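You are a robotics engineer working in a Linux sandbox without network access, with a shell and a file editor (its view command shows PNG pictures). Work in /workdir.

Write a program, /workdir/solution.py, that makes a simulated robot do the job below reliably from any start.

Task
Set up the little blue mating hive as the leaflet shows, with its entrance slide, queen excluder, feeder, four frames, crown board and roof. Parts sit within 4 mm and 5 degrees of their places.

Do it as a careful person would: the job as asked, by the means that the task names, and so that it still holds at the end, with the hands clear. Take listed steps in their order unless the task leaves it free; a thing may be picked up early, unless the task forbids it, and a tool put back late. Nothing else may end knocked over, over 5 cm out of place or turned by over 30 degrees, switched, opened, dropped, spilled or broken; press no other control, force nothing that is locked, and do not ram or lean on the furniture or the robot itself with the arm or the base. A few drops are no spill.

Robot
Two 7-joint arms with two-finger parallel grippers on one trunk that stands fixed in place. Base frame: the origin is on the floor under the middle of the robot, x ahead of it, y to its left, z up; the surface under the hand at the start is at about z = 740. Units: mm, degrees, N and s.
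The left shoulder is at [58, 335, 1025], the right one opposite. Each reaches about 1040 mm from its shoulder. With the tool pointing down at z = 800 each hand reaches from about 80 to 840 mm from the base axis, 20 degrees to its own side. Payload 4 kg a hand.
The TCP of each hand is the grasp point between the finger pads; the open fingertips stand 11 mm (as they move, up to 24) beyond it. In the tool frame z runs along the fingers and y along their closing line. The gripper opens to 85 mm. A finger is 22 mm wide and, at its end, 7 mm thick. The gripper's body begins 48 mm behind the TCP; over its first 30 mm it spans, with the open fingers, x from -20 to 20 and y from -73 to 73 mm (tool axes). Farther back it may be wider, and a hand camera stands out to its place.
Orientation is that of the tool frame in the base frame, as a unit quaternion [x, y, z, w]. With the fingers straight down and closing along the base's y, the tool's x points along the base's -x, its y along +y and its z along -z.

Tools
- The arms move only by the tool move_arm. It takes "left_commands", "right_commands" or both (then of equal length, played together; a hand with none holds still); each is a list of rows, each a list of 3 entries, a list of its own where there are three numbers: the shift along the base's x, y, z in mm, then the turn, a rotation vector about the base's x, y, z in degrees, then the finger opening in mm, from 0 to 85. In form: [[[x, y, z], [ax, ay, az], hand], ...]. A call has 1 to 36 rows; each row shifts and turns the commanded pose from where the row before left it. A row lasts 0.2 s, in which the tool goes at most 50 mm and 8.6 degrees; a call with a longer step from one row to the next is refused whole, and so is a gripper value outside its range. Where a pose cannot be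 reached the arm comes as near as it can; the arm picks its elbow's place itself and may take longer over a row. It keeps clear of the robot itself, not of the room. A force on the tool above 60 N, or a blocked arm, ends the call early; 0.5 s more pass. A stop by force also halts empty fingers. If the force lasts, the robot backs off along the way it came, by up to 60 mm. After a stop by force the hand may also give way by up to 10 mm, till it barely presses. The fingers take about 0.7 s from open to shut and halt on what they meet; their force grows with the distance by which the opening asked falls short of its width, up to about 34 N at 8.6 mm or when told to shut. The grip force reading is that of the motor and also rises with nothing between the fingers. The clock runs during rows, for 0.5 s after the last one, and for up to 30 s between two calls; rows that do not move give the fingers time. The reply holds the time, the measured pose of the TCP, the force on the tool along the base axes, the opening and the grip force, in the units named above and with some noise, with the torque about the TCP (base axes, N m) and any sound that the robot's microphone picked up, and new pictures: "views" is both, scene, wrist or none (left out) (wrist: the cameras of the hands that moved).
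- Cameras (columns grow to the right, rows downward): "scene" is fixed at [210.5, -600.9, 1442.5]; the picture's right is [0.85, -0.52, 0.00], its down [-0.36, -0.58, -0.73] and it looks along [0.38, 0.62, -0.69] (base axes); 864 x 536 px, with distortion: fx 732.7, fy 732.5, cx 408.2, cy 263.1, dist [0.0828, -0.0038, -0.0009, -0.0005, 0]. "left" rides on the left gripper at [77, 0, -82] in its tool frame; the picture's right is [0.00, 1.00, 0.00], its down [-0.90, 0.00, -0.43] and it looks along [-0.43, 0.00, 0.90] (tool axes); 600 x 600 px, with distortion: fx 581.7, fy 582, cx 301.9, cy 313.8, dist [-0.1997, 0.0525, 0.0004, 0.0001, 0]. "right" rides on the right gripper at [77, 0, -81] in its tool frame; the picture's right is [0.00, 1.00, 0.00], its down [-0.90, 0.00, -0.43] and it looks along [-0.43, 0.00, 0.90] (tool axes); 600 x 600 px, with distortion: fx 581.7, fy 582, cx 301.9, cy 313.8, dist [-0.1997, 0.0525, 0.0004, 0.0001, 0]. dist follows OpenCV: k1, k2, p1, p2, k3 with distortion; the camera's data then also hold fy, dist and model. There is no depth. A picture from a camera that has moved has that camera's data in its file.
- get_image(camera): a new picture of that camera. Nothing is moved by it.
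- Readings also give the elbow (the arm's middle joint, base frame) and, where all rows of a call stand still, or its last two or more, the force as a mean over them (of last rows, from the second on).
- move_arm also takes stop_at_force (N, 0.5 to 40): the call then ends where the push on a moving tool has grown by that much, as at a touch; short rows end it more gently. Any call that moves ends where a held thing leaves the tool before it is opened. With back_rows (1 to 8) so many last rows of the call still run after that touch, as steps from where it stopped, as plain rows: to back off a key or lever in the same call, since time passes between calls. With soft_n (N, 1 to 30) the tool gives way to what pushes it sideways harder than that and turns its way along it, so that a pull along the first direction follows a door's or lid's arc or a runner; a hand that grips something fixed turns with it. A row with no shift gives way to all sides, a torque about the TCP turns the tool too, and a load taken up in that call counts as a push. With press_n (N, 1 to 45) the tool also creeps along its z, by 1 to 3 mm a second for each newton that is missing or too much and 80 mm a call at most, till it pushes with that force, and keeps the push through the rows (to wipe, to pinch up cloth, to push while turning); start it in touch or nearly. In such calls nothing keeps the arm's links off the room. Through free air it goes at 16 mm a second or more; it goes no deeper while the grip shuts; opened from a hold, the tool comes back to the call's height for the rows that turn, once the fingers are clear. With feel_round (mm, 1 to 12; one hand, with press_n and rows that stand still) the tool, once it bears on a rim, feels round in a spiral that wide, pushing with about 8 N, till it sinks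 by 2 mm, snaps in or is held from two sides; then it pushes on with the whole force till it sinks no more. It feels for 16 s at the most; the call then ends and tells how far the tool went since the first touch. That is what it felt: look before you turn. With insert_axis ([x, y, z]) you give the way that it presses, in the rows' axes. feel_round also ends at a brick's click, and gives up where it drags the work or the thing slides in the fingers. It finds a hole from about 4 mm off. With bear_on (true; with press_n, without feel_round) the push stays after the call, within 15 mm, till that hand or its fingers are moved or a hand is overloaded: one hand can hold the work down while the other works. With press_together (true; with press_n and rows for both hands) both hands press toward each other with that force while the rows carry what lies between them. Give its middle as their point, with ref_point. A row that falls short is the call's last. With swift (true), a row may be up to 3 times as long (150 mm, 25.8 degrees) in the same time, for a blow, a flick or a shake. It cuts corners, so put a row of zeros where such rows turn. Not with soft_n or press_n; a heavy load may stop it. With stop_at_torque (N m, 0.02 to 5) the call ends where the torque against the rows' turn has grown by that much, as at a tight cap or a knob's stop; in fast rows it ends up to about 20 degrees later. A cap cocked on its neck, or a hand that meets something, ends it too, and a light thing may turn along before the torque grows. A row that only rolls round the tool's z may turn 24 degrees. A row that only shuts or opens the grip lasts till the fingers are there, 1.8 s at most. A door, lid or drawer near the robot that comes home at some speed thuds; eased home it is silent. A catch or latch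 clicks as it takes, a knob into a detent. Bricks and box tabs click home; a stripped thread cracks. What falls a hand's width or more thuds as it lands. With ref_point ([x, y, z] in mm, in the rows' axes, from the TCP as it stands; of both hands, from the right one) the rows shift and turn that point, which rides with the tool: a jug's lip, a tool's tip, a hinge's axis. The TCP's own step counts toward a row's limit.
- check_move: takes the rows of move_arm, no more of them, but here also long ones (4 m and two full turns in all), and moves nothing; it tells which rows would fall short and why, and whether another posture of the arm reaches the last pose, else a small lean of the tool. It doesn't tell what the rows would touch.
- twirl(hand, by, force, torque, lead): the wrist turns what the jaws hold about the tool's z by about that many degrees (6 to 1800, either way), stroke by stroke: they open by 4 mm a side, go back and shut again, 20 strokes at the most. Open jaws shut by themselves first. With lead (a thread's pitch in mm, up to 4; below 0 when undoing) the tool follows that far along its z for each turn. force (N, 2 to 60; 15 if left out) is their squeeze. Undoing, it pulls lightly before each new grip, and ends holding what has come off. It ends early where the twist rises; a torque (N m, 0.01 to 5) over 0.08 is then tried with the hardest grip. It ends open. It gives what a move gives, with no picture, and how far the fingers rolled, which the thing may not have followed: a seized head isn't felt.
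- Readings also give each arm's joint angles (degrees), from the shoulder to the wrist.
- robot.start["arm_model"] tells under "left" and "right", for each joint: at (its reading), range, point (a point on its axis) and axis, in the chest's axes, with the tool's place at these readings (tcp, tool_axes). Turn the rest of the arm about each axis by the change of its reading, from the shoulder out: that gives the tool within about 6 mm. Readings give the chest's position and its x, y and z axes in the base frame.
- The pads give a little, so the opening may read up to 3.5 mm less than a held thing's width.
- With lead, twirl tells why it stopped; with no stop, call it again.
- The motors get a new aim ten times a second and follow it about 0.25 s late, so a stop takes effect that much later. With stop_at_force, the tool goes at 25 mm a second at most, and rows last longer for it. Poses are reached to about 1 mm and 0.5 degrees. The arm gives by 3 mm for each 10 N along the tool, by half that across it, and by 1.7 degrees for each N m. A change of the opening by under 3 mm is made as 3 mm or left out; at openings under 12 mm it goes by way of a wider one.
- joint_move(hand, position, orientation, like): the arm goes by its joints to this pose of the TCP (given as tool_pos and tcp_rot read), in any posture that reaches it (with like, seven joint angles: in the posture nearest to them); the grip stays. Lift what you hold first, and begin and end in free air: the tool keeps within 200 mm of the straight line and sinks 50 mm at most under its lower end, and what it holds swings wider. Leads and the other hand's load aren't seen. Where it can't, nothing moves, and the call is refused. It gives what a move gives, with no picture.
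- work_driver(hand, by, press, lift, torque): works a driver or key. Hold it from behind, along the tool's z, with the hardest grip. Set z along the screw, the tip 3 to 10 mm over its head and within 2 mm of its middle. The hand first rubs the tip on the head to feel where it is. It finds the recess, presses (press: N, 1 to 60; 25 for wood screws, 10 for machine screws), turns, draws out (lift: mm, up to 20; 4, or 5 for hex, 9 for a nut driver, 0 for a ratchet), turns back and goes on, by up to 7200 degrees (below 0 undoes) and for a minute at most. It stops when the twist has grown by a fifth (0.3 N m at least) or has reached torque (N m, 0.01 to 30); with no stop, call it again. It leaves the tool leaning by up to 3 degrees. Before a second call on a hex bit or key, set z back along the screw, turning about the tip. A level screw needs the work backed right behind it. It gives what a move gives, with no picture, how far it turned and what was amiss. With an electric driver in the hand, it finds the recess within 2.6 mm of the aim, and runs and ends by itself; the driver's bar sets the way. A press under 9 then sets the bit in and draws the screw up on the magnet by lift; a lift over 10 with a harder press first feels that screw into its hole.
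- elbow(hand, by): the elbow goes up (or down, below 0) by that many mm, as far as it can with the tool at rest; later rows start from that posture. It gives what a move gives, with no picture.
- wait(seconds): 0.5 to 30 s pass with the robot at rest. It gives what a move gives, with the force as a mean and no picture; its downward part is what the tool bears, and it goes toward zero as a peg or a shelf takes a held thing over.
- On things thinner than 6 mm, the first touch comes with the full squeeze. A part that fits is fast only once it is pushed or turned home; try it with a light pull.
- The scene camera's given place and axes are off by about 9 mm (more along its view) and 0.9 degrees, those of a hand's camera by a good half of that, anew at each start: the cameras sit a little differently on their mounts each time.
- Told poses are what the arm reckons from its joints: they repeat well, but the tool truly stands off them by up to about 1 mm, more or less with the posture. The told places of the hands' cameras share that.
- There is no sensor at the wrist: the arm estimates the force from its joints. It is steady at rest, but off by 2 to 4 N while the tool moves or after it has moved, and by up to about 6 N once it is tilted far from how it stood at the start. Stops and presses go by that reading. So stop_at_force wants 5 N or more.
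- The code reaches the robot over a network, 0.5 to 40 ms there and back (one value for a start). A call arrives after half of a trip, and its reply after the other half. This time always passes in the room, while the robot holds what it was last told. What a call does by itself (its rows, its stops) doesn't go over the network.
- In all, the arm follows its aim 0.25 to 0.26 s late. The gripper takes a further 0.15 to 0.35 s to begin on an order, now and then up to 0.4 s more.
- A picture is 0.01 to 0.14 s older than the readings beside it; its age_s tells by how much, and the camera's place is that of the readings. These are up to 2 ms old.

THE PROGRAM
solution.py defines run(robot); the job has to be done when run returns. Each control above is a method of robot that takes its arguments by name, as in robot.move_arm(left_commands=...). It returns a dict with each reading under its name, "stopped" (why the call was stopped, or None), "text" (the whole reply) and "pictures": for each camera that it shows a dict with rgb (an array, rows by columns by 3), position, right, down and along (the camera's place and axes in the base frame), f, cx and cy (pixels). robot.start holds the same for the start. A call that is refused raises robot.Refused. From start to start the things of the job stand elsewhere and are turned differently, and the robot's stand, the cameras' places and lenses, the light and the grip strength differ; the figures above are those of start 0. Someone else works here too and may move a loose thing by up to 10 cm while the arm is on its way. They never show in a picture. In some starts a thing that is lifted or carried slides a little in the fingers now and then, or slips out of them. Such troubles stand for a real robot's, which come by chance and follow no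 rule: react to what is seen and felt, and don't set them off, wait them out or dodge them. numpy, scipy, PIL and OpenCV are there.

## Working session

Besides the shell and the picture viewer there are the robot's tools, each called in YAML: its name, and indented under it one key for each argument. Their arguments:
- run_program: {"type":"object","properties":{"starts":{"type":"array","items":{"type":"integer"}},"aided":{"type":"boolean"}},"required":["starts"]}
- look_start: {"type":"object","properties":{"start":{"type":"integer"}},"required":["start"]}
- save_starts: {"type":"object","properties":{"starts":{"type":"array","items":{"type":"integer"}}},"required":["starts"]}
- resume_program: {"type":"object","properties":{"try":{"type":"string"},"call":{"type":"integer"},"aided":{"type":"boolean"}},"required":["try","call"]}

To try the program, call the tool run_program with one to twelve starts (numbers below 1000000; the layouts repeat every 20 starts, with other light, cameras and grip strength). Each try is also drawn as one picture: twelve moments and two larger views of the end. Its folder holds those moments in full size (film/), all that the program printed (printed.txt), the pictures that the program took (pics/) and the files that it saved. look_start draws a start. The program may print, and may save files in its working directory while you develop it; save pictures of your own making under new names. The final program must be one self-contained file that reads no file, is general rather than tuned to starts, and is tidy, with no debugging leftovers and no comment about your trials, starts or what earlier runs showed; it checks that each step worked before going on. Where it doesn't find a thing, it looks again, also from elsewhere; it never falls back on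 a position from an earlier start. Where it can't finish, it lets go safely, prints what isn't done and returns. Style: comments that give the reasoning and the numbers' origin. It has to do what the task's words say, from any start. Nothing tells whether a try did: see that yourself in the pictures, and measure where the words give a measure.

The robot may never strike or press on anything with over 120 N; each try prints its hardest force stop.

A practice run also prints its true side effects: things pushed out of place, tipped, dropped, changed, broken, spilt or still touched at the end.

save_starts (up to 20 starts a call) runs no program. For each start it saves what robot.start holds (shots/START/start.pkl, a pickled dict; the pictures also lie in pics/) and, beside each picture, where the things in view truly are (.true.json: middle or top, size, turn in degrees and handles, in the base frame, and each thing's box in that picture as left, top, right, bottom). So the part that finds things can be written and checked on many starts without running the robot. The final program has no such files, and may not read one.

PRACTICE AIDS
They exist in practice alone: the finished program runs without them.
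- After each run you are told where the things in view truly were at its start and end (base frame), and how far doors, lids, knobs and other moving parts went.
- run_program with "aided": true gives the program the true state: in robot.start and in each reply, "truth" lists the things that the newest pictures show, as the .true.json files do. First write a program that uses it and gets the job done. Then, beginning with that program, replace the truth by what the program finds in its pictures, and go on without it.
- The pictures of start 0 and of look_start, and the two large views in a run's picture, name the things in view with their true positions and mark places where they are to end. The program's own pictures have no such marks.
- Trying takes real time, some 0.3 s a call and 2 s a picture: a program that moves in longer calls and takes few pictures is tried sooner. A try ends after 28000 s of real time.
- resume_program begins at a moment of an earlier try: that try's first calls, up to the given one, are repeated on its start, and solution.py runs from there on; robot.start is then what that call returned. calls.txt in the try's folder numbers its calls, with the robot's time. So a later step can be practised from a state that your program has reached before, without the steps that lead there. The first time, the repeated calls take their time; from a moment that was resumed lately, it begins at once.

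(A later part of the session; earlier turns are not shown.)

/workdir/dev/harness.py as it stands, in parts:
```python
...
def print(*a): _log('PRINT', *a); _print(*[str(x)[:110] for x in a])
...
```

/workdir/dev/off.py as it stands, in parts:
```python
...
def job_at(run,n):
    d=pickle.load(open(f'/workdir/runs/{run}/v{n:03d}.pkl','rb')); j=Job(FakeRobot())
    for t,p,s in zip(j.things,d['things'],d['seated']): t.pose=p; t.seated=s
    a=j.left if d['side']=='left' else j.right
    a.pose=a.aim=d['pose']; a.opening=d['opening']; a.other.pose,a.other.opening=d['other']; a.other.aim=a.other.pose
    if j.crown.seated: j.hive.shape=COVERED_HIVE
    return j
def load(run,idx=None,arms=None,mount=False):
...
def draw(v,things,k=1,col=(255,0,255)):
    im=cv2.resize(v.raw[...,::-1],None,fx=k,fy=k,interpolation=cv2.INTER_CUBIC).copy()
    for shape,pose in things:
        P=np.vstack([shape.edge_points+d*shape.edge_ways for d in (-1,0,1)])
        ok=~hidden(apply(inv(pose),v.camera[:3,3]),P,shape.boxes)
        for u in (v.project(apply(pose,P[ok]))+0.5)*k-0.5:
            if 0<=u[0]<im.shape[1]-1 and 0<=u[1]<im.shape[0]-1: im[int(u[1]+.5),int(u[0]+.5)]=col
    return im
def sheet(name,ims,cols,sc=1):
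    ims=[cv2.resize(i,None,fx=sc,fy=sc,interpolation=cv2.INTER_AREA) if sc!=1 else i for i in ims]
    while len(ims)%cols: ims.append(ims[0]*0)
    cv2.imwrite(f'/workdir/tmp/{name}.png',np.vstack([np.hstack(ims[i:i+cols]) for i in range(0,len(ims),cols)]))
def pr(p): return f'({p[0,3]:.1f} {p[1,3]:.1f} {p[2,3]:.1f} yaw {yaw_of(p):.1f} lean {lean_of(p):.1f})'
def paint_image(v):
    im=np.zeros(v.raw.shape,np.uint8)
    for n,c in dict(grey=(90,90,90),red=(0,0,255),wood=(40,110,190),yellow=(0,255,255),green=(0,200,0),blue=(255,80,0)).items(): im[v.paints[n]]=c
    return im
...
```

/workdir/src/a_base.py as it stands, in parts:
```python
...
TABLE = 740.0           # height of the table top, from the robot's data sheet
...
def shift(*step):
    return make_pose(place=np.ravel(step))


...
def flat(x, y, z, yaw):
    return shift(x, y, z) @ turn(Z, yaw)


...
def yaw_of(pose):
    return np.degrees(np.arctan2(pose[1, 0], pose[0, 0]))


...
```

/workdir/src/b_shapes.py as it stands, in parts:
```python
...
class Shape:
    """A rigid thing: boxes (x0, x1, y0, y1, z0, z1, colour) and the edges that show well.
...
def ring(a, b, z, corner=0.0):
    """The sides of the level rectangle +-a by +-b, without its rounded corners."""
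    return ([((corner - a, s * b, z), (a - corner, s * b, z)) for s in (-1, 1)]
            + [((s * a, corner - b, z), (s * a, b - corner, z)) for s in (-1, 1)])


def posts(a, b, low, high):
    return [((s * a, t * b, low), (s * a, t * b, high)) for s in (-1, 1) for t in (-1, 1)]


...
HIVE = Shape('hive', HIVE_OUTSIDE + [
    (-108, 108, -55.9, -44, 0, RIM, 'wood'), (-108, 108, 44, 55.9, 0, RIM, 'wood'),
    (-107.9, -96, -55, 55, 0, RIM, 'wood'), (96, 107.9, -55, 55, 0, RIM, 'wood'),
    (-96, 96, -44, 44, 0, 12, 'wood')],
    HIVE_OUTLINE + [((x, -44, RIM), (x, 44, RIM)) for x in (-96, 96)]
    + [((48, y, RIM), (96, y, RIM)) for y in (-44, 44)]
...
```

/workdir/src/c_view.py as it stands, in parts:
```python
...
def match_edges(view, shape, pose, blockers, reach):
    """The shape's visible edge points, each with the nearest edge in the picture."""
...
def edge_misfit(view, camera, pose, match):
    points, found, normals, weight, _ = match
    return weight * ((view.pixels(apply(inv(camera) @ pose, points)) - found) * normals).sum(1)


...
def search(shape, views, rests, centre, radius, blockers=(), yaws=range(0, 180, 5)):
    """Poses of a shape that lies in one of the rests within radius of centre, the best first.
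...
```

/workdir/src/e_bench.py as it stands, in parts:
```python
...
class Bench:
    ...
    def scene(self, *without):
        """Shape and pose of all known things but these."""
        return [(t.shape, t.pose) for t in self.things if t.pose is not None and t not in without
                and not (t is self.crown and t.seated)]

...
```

View /workdir/runs/015_start6/film.png

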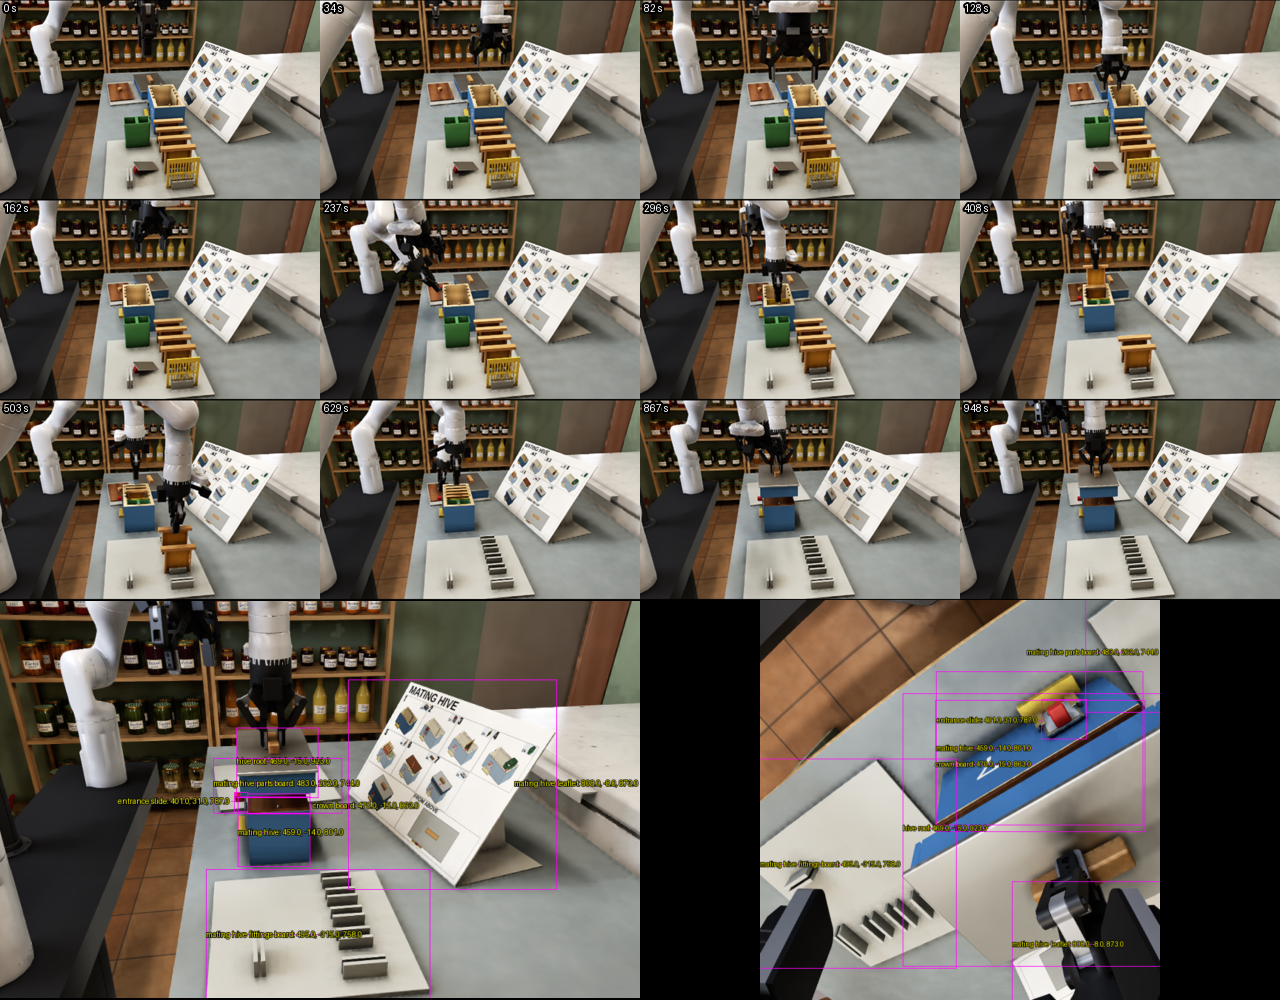

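```bash
cd /workdir; awk '/choose_grip frame/{f=1} f' runs/015_start3/log.txt | grep -v " no  .* spot" | cut -c1-175 | head -90; grep -n "PRINT The frame" -B5 -A8 runs/015_start6/log.txt | cut -c1-170;  grep -n "PRINT Trying again: the roof is not" -B3 -A8 runs/015_start8/log.txt | cut -c1-170
```

```text
[175 353s] choose_grip frame right grip[15] w16 at [ 0.   0.  99.8] z[0.0, 0.0, -1.0] lean 0 0.1cpu
[177 360s]     OK  frame (558.9 -168.7 745.9 y-94.0 l0.2) 0.94/0.98 moved [ 0.5 -1.8  0.3] [-0.2  0.   0.1] v39 last_look
[183 367s] shut_on frame opening 16.0 F[-1.7  1.1 -1.9] 0.0cpu
[189 385s]     OK  hive (472.1 14.4 741.1 y-89.1 l0.1) 0.90/0.59 moved [0.4 0.9 1.1] [-0.1 -0.1  0. ] v41 see_hive
[189 385s]     OK  frame (471.4 90.4 866.2 y-89.2 l0.6) 0.93/0.99 moved [1.  1.3 1. ] [-0.7  0.2  0.4] v41 <genexpr>
[189 385s] PRINT Trying again: the right arm cannot reach the seat of the frame
[196 408s] SHORT left [-38.3 102.5 -11.3] [31.1, 12.9, -15.1, 92.1, -0.8, 73.8, 20.8] (array([54.4, 27.2,  0. , 68.5,  5. , 84.8, 83.4]), np.float64(32.19034237815097)) ['look
[197 408s] swing_to left False 0.0cpu
[198 412s] swing_to left True 0.0cpu
[199 417s] SHORT left [-14.5 157.6  -0.7] [17.3, 16.1, -31.4, 88.1, 11.4, 83.2, 58.3] (array([54.4, 27.2,  0. , 68.5,  5. , 84.8, 83.4]), np.float64(32.19034237815097)) ['look
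[199 417s] PRINT Trying again: the left arm was stopped: it fell short
[206 436s] SHORT left [-38.9 100.1 -11. ] [16.5, 15.5, -35.3, 91.3, 5.5, 74.2, 15.8] (array([54.4, 27.2,  0. , 68.5,  5. , 84.8, 83.4]), np.float64(32.19034237815097)) ['look'
[207 436s] swing_to left False 0.0cpu
[208 442s] swing_to left True 0.0cpu
[209 447s] SHORT left [-14.5 157.9  -1. ] [16.4, 16.1, -32.6, 88.3, 11.9, 83.0, 58.4] (array([54.4, 27.2,  0. , 68.5,  5. , 84.8, 83.4]), np.float64(32.19034237815097)) ['look
[209 447s] PRINT Trying again: the left arm was stopped: it fell short
[214 461s] STOP right stopped in row 5 (right hand): the force on the tool changed by as much as was asked; the commanded pose now lies on the row's line, as far along as t [-
[214 461s] let_go frame over seat -13.8 F [-0.9  0.4 -0.4]
[217 464s] find frame
[223 476s]     OK  frame (416.1 -189.3 747.4 y-89.1 l0.6) 0.91/0.97 moved [ 0.6 -0.6  0.2] [ 0.4 -1.  -0.5] v48 find
[229 493s]     OK  frame (415.3 -188.1 747.0 y-89.1 l0.0) 0.97/1.00 moved [-1.2 -0.7 -0.3] [-0.2  0.5 -0. ] v51 confirm
[229 493s] check_seat frame SEATED=False [(array([277.6, -59.9, -14. ]), array([ 0.,  0., -0.]))] 3.2cpu
[229 493s] choose_grip frame right grip[15] w16 at [ 0.   0.  99.8] z[0.0, 0.0, -1.0] lean 0 0.0cpu
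[231 497s]     OK  frame (414.9 -188.5 747.1 y-89.1 l0.0) 0.94/0.92 moved [ 0.4 -0.4  0.1] [-0. -0. -0.] v52 last_look
[239 504s] shut_on frame opening 16.0 F[-0.1 -0.3  0. ] 0.0cpu
[244 517s]     OK  hive (471.5 14.4 740.6 y-89.2 l0.2) 0.92/0.69 moved [ 0.  -0.5  0.6] [-0.2 -0.1 -0.1] v54 see_hive
[244 517s]     OK  frame (471.9 90.7 865.6 y-88.9 l0.6) 0.92/0.99 moved [-0.   0.4  0. ] [0.1 0.5 0.4] v54 <genexpr>
[253 528s] let_go frame over seat 8.8 F [-1.4  1.  -1.7]
[258 531s]     OK  hive (472.0 15.3 740.6 y-89.2 l0.1) 0.93/0.40 moved [-0.9  0.5  0.6] [-0.1 -0.1 -0. ] v56 see_hive
[258 531s]     OK  frame (465.7 97.3 761.8 y-89.4 l4.2) 0.94/0.83 moved [-6.6 -4.6 -8. ] [-0.1  4.1 -0. ] v56 check_seat
[258 531s] check_seat frame SEATED=False [(array([-6. , -5.1,  0.8]), array([-0.1,  4.2, -0.2]))] 1.8cpu
[258 531s] choose_grip frame left grip[28] w16 at [  0.    0.  107.3] z[0.0, 0.0, -1.0] lean 4 2.0cpu
[262 551s]     OK  frame (467.5 97.2 761.6 y-89.2 l4.3) 0.92/0.96 moved [ 0.1  1.8 -0.2] [-0.1  0.1  0.2] v57 last_look
[270 559s] shut_on frame opening 16.4 F[0.8 0.  2.2] 0.0cpu
[273 565s] swing_to left True 0.0cpu
[277 573s]     OK  hive (470.7 15.6 740.2 y-89.7 l0.3) 0.89/0.56 moved [-0.3 -1.2  0.2] [-0.2 -0.1 -0.5] v59 see_hive
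[277 573s]     OK  frame (473.9 85.1 866.6 y-88.4 l3.3) 0.84/0.99 moved [5.5 2.7 0.6] [-0.1 -3.   0.8] v59 <genexpr>
[282 579s]     OK  hive (470.8 15.5 740.4 y-89.7 l0.2) 0.92/0.58 moved [0.1 0.  0.4] [-0.2 -0.   0. ] v61 see_hive
[282 579s]     OK  frame (470.9 91.1 865.4 y-90.2 l1.4) 0.92/1.00 moved [ 0.2  0.7 -1.2] [ 0.1 -1.2 -0.6] v61 <genexpr>
[290 590s] let_go frame over seat 0.4 F [-0.9  0.8  2.6]
[295 593s]     OK  hive (470.5 16.2 740.1 y-89.6 l0.2) 0.91/0.52 moved [-0.7 -0.3  0.1] [-0.2 -0.   0. ] v63 see_hive
[295 593s]     OK  frame (470.0 92.9 761.5 y-89.8 l0.7) 0.96/0.99 moved [-1.1 -0.6  0.1] [ 0.   0.5 -0.1] v63 check_seat
[295 593s] check_seat frame SEATED=True [(array([-0.7,  0. ,  0.5]), array([ 0. ,  0.7, -0.2]))] 1.7cpu
[295 593s] choose_grip frame right grip[15] w16 at [ 0.   0.  99.8] z[0.0, 0.0, -1.0] lean 0 0.0cpu
[297 600s]     OK  frame (555.6 -218.4 746.0 y-93.9 l0.2) 0.91/0.96 moved [-0.1 -1.4 -0.1] [ 0.1 -0.   0.1] v64 last_look
[305 608s] shut_on frame opening 16.0 F[-2.1  0.  -1.3] 0.0cpu
[312 629s]     OK  hive (471.4 15.9 740.7 y-89.2 l0.4) 0.86/0.41 moved [0.3 0.9 0.7] [-0.2 -0.3  0.4] v66 see_hive
[312 629s]     OK  frame (471.4 60.1 866.5 y-89.4 l0.4) 0.92/0.99 moved [1.4 1.6 1.3] [0.2 0.2 0.4] v66 <genexpr>
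[321 642s] let_go frame over seat 9.0 F [-0.6  0.8  0.2]
[326 645s]     OK  hive (471.6 16.2 740.6 y-89.2 l0.3) 0.90/0.47 moved [-0.2  0.2  0.6] [-0.3 -0.   0.1] v68 see_hive
[326 645s]     OK  frame (469.7 67.2 762.1 y-89.3 l4.1) 0.95/0.82 moved [-5.8 -0.7 -8. ] [-0.   4.   0.2] v68 check_seat
[326 645s] check_seat frame SEATED=False [(array([-6.1, -1.1,  1.1]), array([-0.2,  4.1, -0.1]))] 2.7cpu
[326 645s] choose_grip frame left grip[28] w16 at [  0.    0.  107.3] z[0.0, 0.0, -1.0] lean 4 0.5cpu
[330 664s]     OK  frame (470.7 66.8 762.1 y-89.3 l4.1) 0.92/0.96 moved [0.4 0.9 0.1] [ 0.1  0.1 -0. ] v69 last_look
[338 673s] shut_on frame opening 16.4 F[-1.   0.1 -0.9] 0.0cpu
[343 682s]     OK  hive (470.8 16.1 740.2 y-89.4 l0.1) 0.94/0.52 moved [ 0.  -0.8  0.2] [-0.1  0.  -0.3] v71 see_hive
[343 682s]     OK  frame (469.8 55.5 864.8 y-88.8 l4.2) 0.96/0.99 moved [ 5.3 -0.6 -0.7] [-0.2 -4.1  0.2] v71 <genexpr>
[346 685s]     OK  hive (470.7 15.9 740.4 y-89.6 l0.2) 0.90/0.60 moved [ 0.3 -0.1  0.4] [-0.2 -0.  -0.2] v73 see_hive
[346 685s]     OK  frame (471.0 60.5 866.1 y-88.8 l0.2) 0.96/0.99 moved [ 0.5  0.2 -0.2] [-0.3  0.1  0.6] v73 <genexpr>
[353 698s] STOP left stopped in row 5 (left hand): the force on the tool changed by as much as was asked; the commanded pose now lies on the row's line, as far along as th [ 0
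[353 698s] PRINT The frame did not go home: stopped in row 5 (left hand): the force on the tool changed by as much as was asked; the commanded pose now lies on the row's line,
[357 702s]     OK  hive (470.2 15.9 740.3 y-89.4 l0.2) 0.92/0.68 moved [-0.1 -0.5  0.3] [-0.2 -0.   0.1] v75 see_hive
[357 702s]     OK  frame (465.3 64.6 865.4 y-89.8 l3.4) 0.95/0.99 moved [-3.8 -4.9  0.2] [-2.6  2.3 -0.3] v75 <genexpr>
[362 706s]     OK  hive (470.5 16.1 740.3 y-89.4 l0.2) 0.94/0.61 moved [-0.2  0.3  0.3] [-0.2 -0.   0.1] v77 see_hive
[362 706s]     OK  frame (470.5 61.2 866.7 y-89.5 l0.5) 0.96/1.00 moved [-0.1  0.2 -0. ] [ 0.1 -0.1 -0.1] v77 <genexpr>
[371 718s] let_go frame over seat -0.1 F [0.9 0.4 0.9]
[376 721s]     OK  hive (470.1 16.1 740.3 y-89.5 l0.2) 0.91/0.49 moved [ 0.  -0.4  0.3] [-0.2 -0.1 -0.1] v79 see_hive
[376 721s]     OK  frame (469.9 61.4 761.5 y-89.6 l0.6) 0.96/0.98 moved [-0.6 -0.6  0.6] [-0.1  0.8 -0.4] v79 check_seat
[376 721s] check_seat frame SEATED=True [(array([-0.4,  0.2,  0.5]), array([ 0.1,  0.6, -0.1]))] 0.1cpu
[376 721s] choose_grip frame right grip[15] w16 at [ 0.   0.  99.8] z[0.0, 0.0, -1.0] lean 1 0.0cpu
[378 726s]     OK  frame (552.7 -268.1 747.0 y-94.0 l0.5) 0.90/0.98 moved [ 0.  -0.6 -0.1] [-0.1 -0.   0.1] v80 last_look
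[386 735s] shut_on frame opening 16.0 F[-1.7  0.5 -0.8] 0.0cpu
[393 756s]     OK  hive (470.9 16.1 740.1 y-89.6 l0.3) 0.94/0.54 moved [-0.   0.7  0.1] [-0.1 -0.2 -0.1] v82 see_hive
[393 756s]     OK  frame (471.8 28.5 866.6 y-89.5 l0.6) 0.92/0.99 moved [1.7 0.5 0.4] [0.2 0.  0.2] v82 <genexpr>
[402 769s] let_go frame over seat 8.8 F [-2.3 -2.4 -2.2]
[407 772s]     OK  hive (470.8 16.1 739.7 y-89.5 l0.3) 0.90/0.31 moved [-0.  -0.  -0.3] [-0.2 -0.2  0. ] v84 see_hive
[407 772s]     OK  frame (465.8 37.1 762.4 y-89.7 l4.2) 0.96/0.85 moved [-7.5 -4.6 -7.4] [-0.   4.5 -0. ] v84 check_seat
[407 772s] check_seat frame SEATED=False [(array([-7. , -4.9,  1.4]), array([-0.1,  4.2, -0.2]))] 2.5cpu
[407 772s] choose_grip frame left grip[28] w16 at [  0.    0.  107.3] z[0.0, 0.0, -1.0] lean 4 0.6cpu
[411 790s]     OK  frame (465.8 36.3 762.3 y-89.3 l4.2) 0.91/0.97 moved [ 0.7  0.  -0. ] [0.  0.  0.5] v85 last_look
[419 797s] shut_on frame opening 16.4 F[-0.7 -0.9  0.7] 0.0cpu
[424 807s]     OK  hive (470.3 16.6 739.9 y-89.0 l0.1) 0.91/0.41 moved [-0.5 -0.5 -0.1] [-0.1  0.1  0.6] v87 see_hive
[424 807s]     OK  frame (475.5 24.9 864.7 y-88.6 l3.9) 0.95/0.99 moved [ 4.7  4.8 -1.5] [ 0.1 -4.   0.9] v87 <genexpr>
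[429 811s]     OK  hive (470.5 16.5 739.9 y-89.0 l0.1) 0.90/0.40 moved [ 0.1  0.2 -0.1] [-0.   0.1  0. ] v89 see_hive
[429 811s]     OK  frame (470.2 29.3 865.5 y-88.9 l0.1) 0.96/0.99 moved [0.3 0.1 0.4] [ 0.1  0.  -0. ] v89 <genexpr>
[438 824s] let_go frame over seat 0.1 F [-0.6 -0.5  3.5]
[443 828s]     OK  hive (470.2 16.3 739.9 y-89.1 l0.1) 0.91/0.27 moved [ 0.2 -0.4 -0.1] [-0.1  0.  -0.1] v91 see_hive
[443 828s]     OK  frame (470.0 31.1 761.4 y-89.2 l0.9) 0.96/0.99 moved [-0.7 -0.2  0.4] [ 0.   1.  -0.3] v91 check_seat
[443 828s] check_seat frame SEATED=True [(array([-0.8,  0.1,  0.4]), array([-0. ,  0.9, -0.1]))] 0.1cpu
[443 828s] choose_grip frame right grip[15] w16 at [ 0.   0.  99.8] z[0.0, 0.0, -1.0] lean 0 0.0cpu
66-[200 380s] choose_grip frame right grip[15] w16 at [ 0.   0.  99.8] z[0.0, 0.0, -1.0] lean 1 0.0cpu
67-[202 385s]     OK  frame (559.7 -259.7 747.0 y-89.7 l0.5) 0.89/0.98 moved [ 0.5 -0.7 -0.3] [-0.1 -0.  -0. ] v44 last_look
68-[210 394s] shut_on frame opening 16.1 F[0.6 0.9 0.4] 0.0cpu
69-[215 402s]     OK  hive (469.9 -14.0 739.8 y-90.2 l0.1) 0.95/0.44 moved [-0.  -0.4 -0.2] [ 0.1  0.1 -0. ] v46 see_hive
70-[215 402s]     OK  frame (472.1 30.9 865.7 y-90.2 l0.1) 0.92/0.99 moved [-0.3  2.   0.5] [ 0.  -0.1 -0. ] v46 <genexpr>
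71:[224 415s] PRINT The frame did not go home: None
72-[228 419s]     OK  hive (470.0 -14.0 739.7 y-90.1 l0.2) 0.95/0.32 moved [ 0.   0.1 -0.3] [0.1 0.1 0. ] v48 see_hive
73-[228 419s]     OK  frame (468.8 30.3 864.8 y-90.2 l1.0) 0.92/0.98 moved [ 0.6 -2.2 -0.7] [-1.3 -0.2  0.1] v48 <genexpr>
74-[236 430s] let_go frame over seat 8.2 F [-0.9  0.7 -0.6]
75-[241 433s]     OK  hive (470.0 -14.0 739.8 y-90.2 l0.2) 0.94/0.31 moved [-0.  -0.  -0.2] [ 0.2  0.  -0. ] v50 see_hive
76-[241 433s]     OK  frame (467.4 37.8 762.7 y-89.9 l4.2) 0.95/0.80 moved [-6.3 -3.1 -6.6] [-0.1  4.2  0.2] v50 check_seat
77-[241 433s] check_seat frame SEATED=False [(array([-6.8, -2.7,  1.7]), array([-0.1,  4.2,  0.2]))] 1.8cpu
78-[241 433s] choose_grip frame left grip[28] w16 at [  0.    0.  107.3] z[0.0, 0.0, -1.0] lean 4 0.6cpu
79-[245 450s]     OK  frame (466.9 36.8 762.8 y-90.2 l4.3) 0.91/0.97 moved [ 1.  -0.4  0.2] [-0.   0.  -0.3] v51 last_look
148-[452 791s] check_seat crown board SEATED=True [(array([-1.2, -0.4,  0.6]), array([0.1, 0.2, 0.1]))] 1.9cpu
149-[452 791s] choose_grip roof left grip[10] w20 at [ 0.   0.  71.6] z[0.0, 0.0, -1.0] lean 0 0.0cpu
150-[455 799s]     no  roof (654.8 378.2 746.3 y92.8 l0.3) 0.69/0.81 moved [-0.7  0.1  0.7] [0.  0.  0.2] v92 last_look
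151:[455 799s] PRINT Trying again: the roof is not where it was
152-[455 799s] find roof
153-[457 807s] swing_to left True 0.0cpu
154-[463 819s]     OK  roof (654.3 379.7 745.3 y92.6 l0.3) 0.97/0.88 moved [ 0.8  0.6 -0.3] [ 0.4 -0.4  0.1] v95 find
155-[469 833s]     OK  roof (654.3 379.8 745.5 y92.6 l0.4) 0.97/0.88 moved [ 0.2 -0.   0.2] [ 0.1 -0.  -0.1] v98 confirm
156-[469 833s] check_seat roof SEATED=False [(array([ 295.4, -164.7,  -86.5]), array([ 0.4, -0.2,  2.4]))] 0.5cpu
157-[469 833s] choose_grip roof left grip[10] w20 at [ 0.   0.  71.6] z[0.0, 0.0, -1.0] lean 0 0.0cpu
158-[472 842s]     OK  roof (654.1 377.9 746.3 y92.4 l0.4) 0.73/0.94 moved [-1.9  0.3  0.8] [-0.   0.1 -0.1] v99 last_look
159-[480 851s] shut_on roof opening 20.0 F[ 0.9  2.2 -0.6] 0.0cpu
```

```bash
cd /workdir/dev; python3 - <<'E'
from off import *
ims=[]
for run,n in (('015_start5',0),('015_start5',1),('015_start5',2),('015_start6',80),('015_start6',83),('015_start6',84)):
    v=load(run,idx=[n],mount=True)[0][n]; j=job_at(run,n)
    ims.append(draw(v,[(t.shape,t.pose) for t in (j.hive,j.roof) if t.pose is not None]))
sheet('a',ims,3)
E
```

```text
(no output)
```

View /workdir/tmp/a.png

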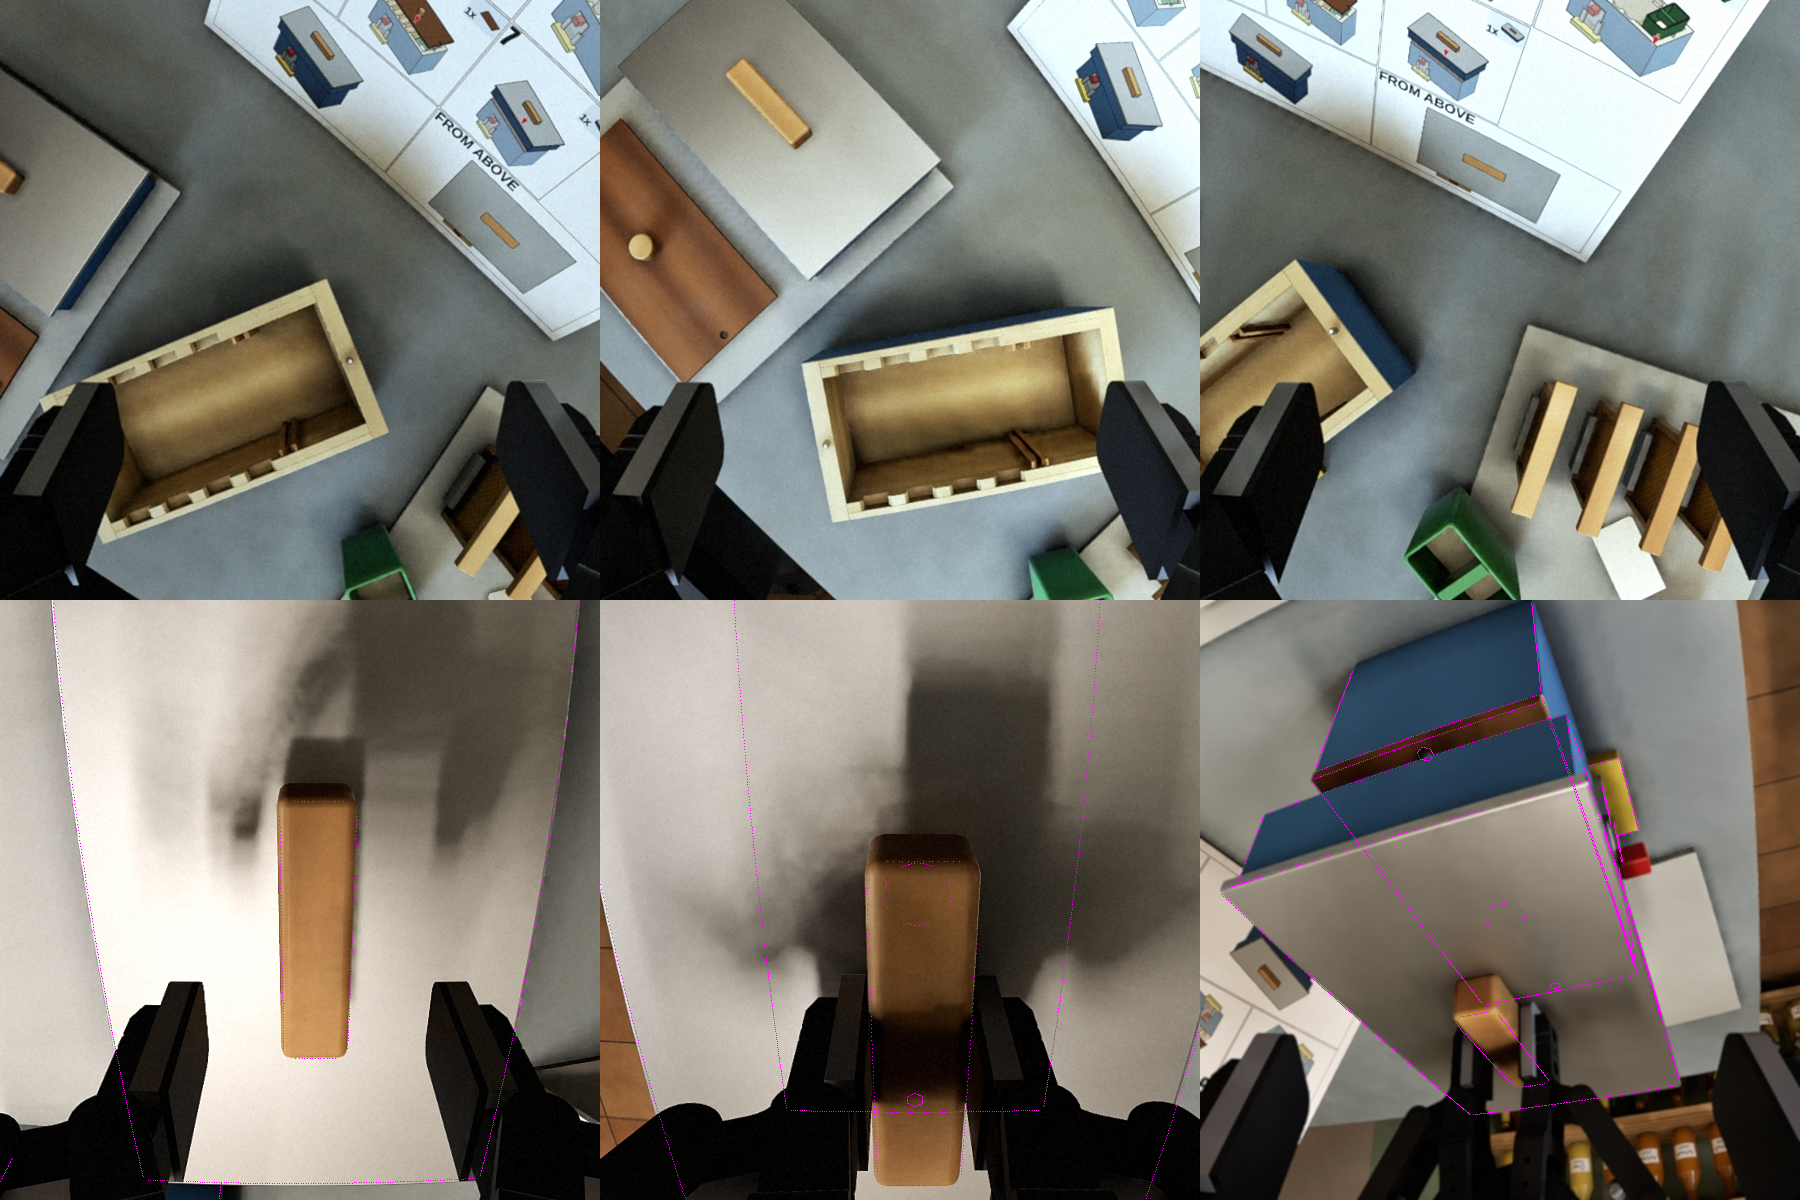

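```bash
cd /workdir/dev; python3 - <<'E'
from off import *
vs,arms=load('015_start5')
ims=[]
for v in vs:
    print(v.arm.whites)
    ims.append(paint_image(v))
v=vs[1]; w=np.median(v.arm.whites,axis=0)
hsv=cv2.cvtColor(v.rgb/w.astype(np.float32),cv2.COLOR_RGB2HSV)
for p in ((220,400),(230,480),(505,350),(400,505),(350,400),(100,520),(400,250)): print(p,hsv[p[1],p[0]].round(2).tolist(),v.raw[p[1],p[0]])
for v in vs:
    r=search(HIVE,[v],[shift(0,0,TABLE)],np.array([500,0,800]),230,[],range(0,360,5))
    print([(pr(p),np.round(s,2).tolist()) for p,s in r[:3]])
    if r: ims.append(draw(v,[(HIVE,r[0][0])]))
sheet('a',ims,3,0.7)
E
```

```text
[array([1., 1., 1.], dtype=float32), array([1., 1., 1.], dtype=float32), array([0.9, 1. , 1. ], dtype=float32)]
[array([1., 1., 1.], dtype=float32), array([1., 1., 1.], dtype=float32), array([0.9, 1. , 1. ], dtype=float32)]
[array([1., 1., 1.], dtype=float32), array([1., 1., 1.], dtype=float32), array([0.9, 1. , 1. ], dtype=float32)]
(220, 400) [35.52000045776367, 0.14000000059604645, 0.9100000262260437] [221 225 201]
(230, 480) [35.209999084472656, 0.12999999523162842, 0.9200000166893005] [224 228 206]
(505, 350) [38.619998931884766, 0.2199999988079071, 0.9800000190734863] [240 237 194]
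(400, 505) [222.2899932861328, 0.10999999940395355, 0.7200000286102295] [157 175 187]
(350, 400) [37.04999923706055, 0.4399999976158142, 0.7699999809265137] [190 170 112]
(100, 520) [39.220001220703125, 0.15000000596046448, 0.10000000149011612] [27 27 23]
(400, 250) [36.47999954223633, 0.09000000357627869, 0.5199999809265137] [126 130 120]
[('(468.9 14.4 738.9 yaw -34.2 lean 0.1)', [0.66, 0.93]), ('(469.9 15.5 738.3 yaw 145.6 lean 0.1)', [0.55, 0.91]), ('(430.6 40.6 739.4 yaw -34.2 lean 0.1)', [0.48, 0.9])]
[('(469.2 16.3 738.7 yaw -34.2 lean 0.1)', [0.53, 0.61]), ('(499.9 40.5 740.1 yaw -33.4 lean 0.0)', [0.54, 0.53]), ('(465.7 20.0 739.1 yaw 145.7 lean 0.4)', [0.46, 0.61])]
[('(470.9 10.2 739.2 yaw 146.2 lean 0.2)', [0.76, 0.56]), ('(471.2 10.9 739.0 yaw -34.0 lean 0.3)', [0.66, 0.42]), ('(426.5 51.0 739.9 yaw -48.5 lean 0.1)', [0.44, 0.74])]
```

View /workdir/tmp/a.png

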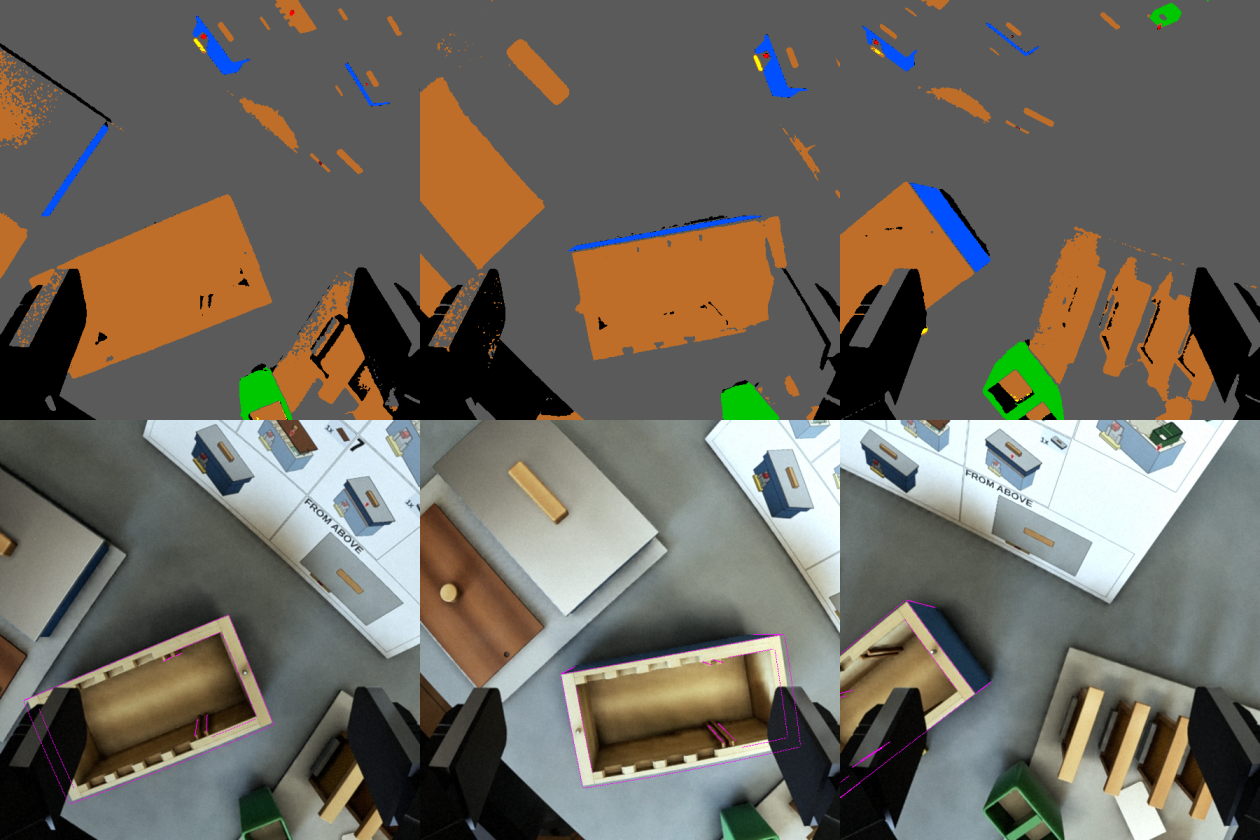

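```bash
cd /workdir; awk '/choose_grip crown/{f=1} f' runs/015_start3/log.txt | cut -c1-175 | head -24; grep -n "crown" runs/015_start3/log.txt | head -2 | cut -c1-150; grep -n "open 0.0" -B8 runs/015_start3/moves.txt | cut -c1-130 | head -12; cd dev; cat > t23.py <<'E'
from off import *
from scipy.optimize import least_squares
def mk(p): return ring(p[0],p[1],p[2],2)+ring(p[3],p[4],p[5],2)+posts(p[3],p[4],1,40)+ring(p[6],p[7],p[8],2)
sets=[('015_start8',[93,94,95,96,97,98],748),('015_start6',[14,15],748),('015_start3',[14,15],748)]
p=np.array([122,70,45.5,118,66,0,39.5,9.6,66.])
data=[]
for run,idx,z in sets:
    vs=load(run,idx=idx,mount=True)[0]; vs=[v for v in vs if v]
    j=job_at(run,idx[-1]+3); print(run,[v.where[-2] for v in vs],pr(j.roof.pose)); data.append((vs,flat(*j.roof.pose[:2,3],z,yaw_of(j.roof.pose)),j.scene(j.roof)))
box=[(-122,122,-70,70,43,45,'grey'),(-117,117,-65,65,0,43,'blue'),(-39,39,-9,9,46,64,'wood')]
def pts(p,cnt): return np.vstack([np.linspace(a,b,c+2)[1:-1] for (a,b),c in zip(np.array(mk(p),float),cnt)])
x=np.r_[p,np.zeros(9)]
for reach in (6,4,3,2,2):
    S=Shape('r',box,mk(x[:9]),(0,0,60),'wood',spacing=16); cnt=[max(2,int(norm(b-a)/3)) for a,b in np.array(mk(x[:9]),float)]
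    M=[]
    for k,(vs,pose,bl) in enumerate(data):
        P=pose@flat(x[9+3*k],x[10+3*k],0,x[11+3*k])
        for v in vs:
            m=match_edges(v,S,P,bl,reach); ix=[np.argmin(norm(S.edge_points-q,axis=1)) for q in m[0]]; M.append((k,v,pose,ix,m))
    def f(x):
        Q=pts(x[:9],cnt)
        return np.concatenate([edge_misfit(v,v.camera,pose@flat(x[9+3*k],x[10+3*k],0,x[11+3*k]),(Q[ix],*m[1:])) for k,v,pose,ix,m in M]+[(x[:9]-p)*0.3])
    x=least_squares(f,x,loss='cauchy',f_scale=reach/4).x; print(x)
E
python3 t23.py
```

```text
[501 921s] choose_grip crown board left grip[14] w22 at [ 0.  -1.5 31.4] z[0.0, 0.17, -0.98] lean 10 0.0cpu
[504 929s]     OK  crown board (413.8 331.6 748.8 y97.4 l0.2) 0.87/0.94 moved [ 1.9 -1.4  0.9] [ 0.1 -0.   0. ] v104 last_look
[514 940s] PRINT Trying again: the grip on the crown board failed: the fingers hold 0.0 mm
[514 940s] find crown board
[520 952s]     OK  crown board (437.0 347.6 748.0 y96.3 l0.5) 0.99/0.97 moved [ 12.9 -25.   -0.7] [-0.3 -0.4 -1.1] v107 find
[526 968s]     OK  crown board (437.1 347.9 747.7 y96.3 l0.2) 0.99/0.99 moved [ 0.3 -0.2 -0.3] [-0.   0.3  0. ] v110 confirm
[526 968s] check_seat crown board SEATED=False [(array([ 330.8,   29.2, -104.3]), array([-0.1, -0.2,  5.6]))] 3.1cpu
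[526 968s] choose_grip crown board left grip[14] w22 at [ 0.  -1.5 31.4] z[0.0, 0.17, -0.98] lean 10 0.0cpu
[529 973s]     OK  crown board (436.9 348.6 747.7 y96.3 l0.2) 0.86/0.91 moved [0.7 0.1 0. ] [ 0. -0.  0.] v111 last_look
[537 982s] shut_on crown board opening 22.1 F[-1.2 -0.6  2. ] 0.0cpu
[544 1004s]     OK  hive (469.6 16.3 739.9 y-89.6 l0.3) 0.91/0.06 moved [ 1.1 -0.8 -0.1] [-0.3 -0.  -0.3] v113 see_hive
[544 1004s]     OK  crown board (467.1 18.8 874.0 y90.0 l1.0) 0.78/0.94 moved [ 1.9  2.8 -1.4] [ 0.4 -0.  -0.5] v113 <genexpr>
[550 1013s] STOP left stopped in row 5 (left hand): the force on the tool changed by as much as was asked; the commanded pose now lies on the row's line, as far along as th [-
[550 1013s] PRINT The crown board did not go home: stopped in row 5 (left hand): the force on the tool changed by as much as was asked; the commanded pose now lies on the row'
[554 1014s]     OK  hive (469.5 16.2 739.7 y-89.6 l0.2) 0.92/0.06 moved [ 0.2 -0.1 -0.3] [-0.2 -0.  -0. ] v115 see_hive
[554 1014s]     OK  crown board (470.3 16.2 876.8 y90.4 l2.3) 0.93/0.94 moved [-0.5  0.1  0.8] [ 2.2  0.  -0.1] v115 <genexpr>
[561 1022s] let_go crown board over seat -0.4 F [-2.1 -1.1  2.7]
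[566 1026s]     OK  hive (469.9 16.4 739.6 y-89.5 l0.3) 0.86/0.01 moved [-0.2  0.4 -0.4] [-0.3 -0.   0.1] v117 see_hive
[566 1026s]     OK  crown board (469.9 15.7 852.0 y90.3 l0.2) 0.96/0.92 moved [-0.8  0.1  0.4] [-0.1 -0.2 -0. ] v117 check_seat
[566 1026s] check_seat crown board SEATED=True [(array([-0.6,  0.1, -0. ]), array([ 0. , -0.2, -0.1]))] 2.0cpu
[566 1026s] choose_grip roof left grip[10] w20 at [ 0.   0.  71.6] z[0.0, 0.0, -1.0] lean 0 0.0cpu
[569 1035s]     OK  roof (567.6 348.7 746.4 y97.5 l0.0) 0.82/0.69 moved [-0.6  1.2  0.7] [0.1 0.  0.1] v118 last_look
[577 1045s] shut_on roof opening 19.9 F[ 1.1 -0.8  3. ] 0.0cpu
[581 1052s]     OK  hive (468.6 15.7 739.8 y-89.6 l0.2) 0.94/0.80 moved [ 0.6 -1.3 -0.2] [-0.2 -0.  -0. ] v120 see_hive
18:[39 107s]     OK  crown board (412.6 329.5 747.8 y97.4 l0.1) 0.99/1.00  v15 spot
172:[501 921s] choose_grip crown board left grip[14] w22 at [ 0.  -1.5 31.4] z[0.0, 0.17, -0.98] lean 10 0.0cpu
607-507 t931.9 left [425.1 331.8 830.8] J[0, 32, 2, 109, -2, 49, -4] dJ2 F[-1.2 -1.   0.9] open 50.4 jaw 50 ['shut_on', 'settle', 
608-      err [ 1.  -1.   1.4] 0.2deg
609-508 t932.8 left [420.4 332.9 810.8] J[-1, 34, 1, 111, -3, 45, -3] dJ1 F[-0.6 -0.5  2. ] open 50.4 jaw 50 ['g', 'shut_on', '_mo
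610-      err [-0.6  0.5 -0.9] 0.3deg
611-509 t933.5 left [419.8 333.1 807.3] J[-1, 34, 1, 111, -3, 44, -3] dJ1 F[-0.6 -0.7  1.2] open 50.4 jaw 50 ['shut_on', 'feel_to'
612-510 t934.4 left [418.3 332.4 797.6] J[-1, 35, 1, 112, -3, 43, -3] dJ1 F[-1.5 -0.4  0.9] open 50.4 jaw 50 ['shut_on', 'feel_to'
613-511 t935.7 left [415.5 331.  780.3] J[0, 37, 2, 113, -3, 40, -4] dJ2 F[-0.2 -0.4  0.5] open 50.4 jaw 50 ['shut_on', 'feel_to',
614-      err [ 0.1 -0.7  0.1] 0.4deg
615:512 t937.0 left [415.5 331.2 780.2] J[0, 37, 2, 113, -3, 40, -3] dJ2 F[-0.2 -0.3  0.4] open 0.0 jaw 0 ['shut_on', 'grip', '_mo
015_start8 ['look', 'look', 'look', 'look', 'look', 'look'] (489.9 84.2 889.3 yaw 89.7 lean 0.3)
015_start6 ['look', 'look'] (555.0 268.7 745.9 yaw 95.4 lean 0.1)
015_start3 ['look', 'look'] (568.6 349.5 745.7 yaw 97.4 lean 0.1)
[121.4  69.5  45.  118.1  64.1   4.   39.7   9.7  64.6  -0.1   1.8   0.   -0.2   0.2   0.    0.3   0.6  -0. ]
[121.1  69.4  45.9 118.8  65.7   5.   39.5   9.7  65.5  -0.9   1.9   0.2   0.3   0.3   0.    0.5   0.8  -0.1]
[121.   69.3  46.2 117.1  63.9   3.   39.5   9.7  65.8  -1.    1.8   0.2   0.4   0.4   0.    0.6   0.8  -0.1]
[121.   69.2  46.6 116.3  64.4   2.2  39.4   9.7  66.   -1.1   1.6   0.3   0.5   0.4   0.    0.7   0.7  -0. ]
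[121.1  69.2  46.4 118.   66.    0.   39.4   9.7  65.9  -1.1   1.6   0.3   0.4   0.4   0.    0.7   0.7  -0. ]
```

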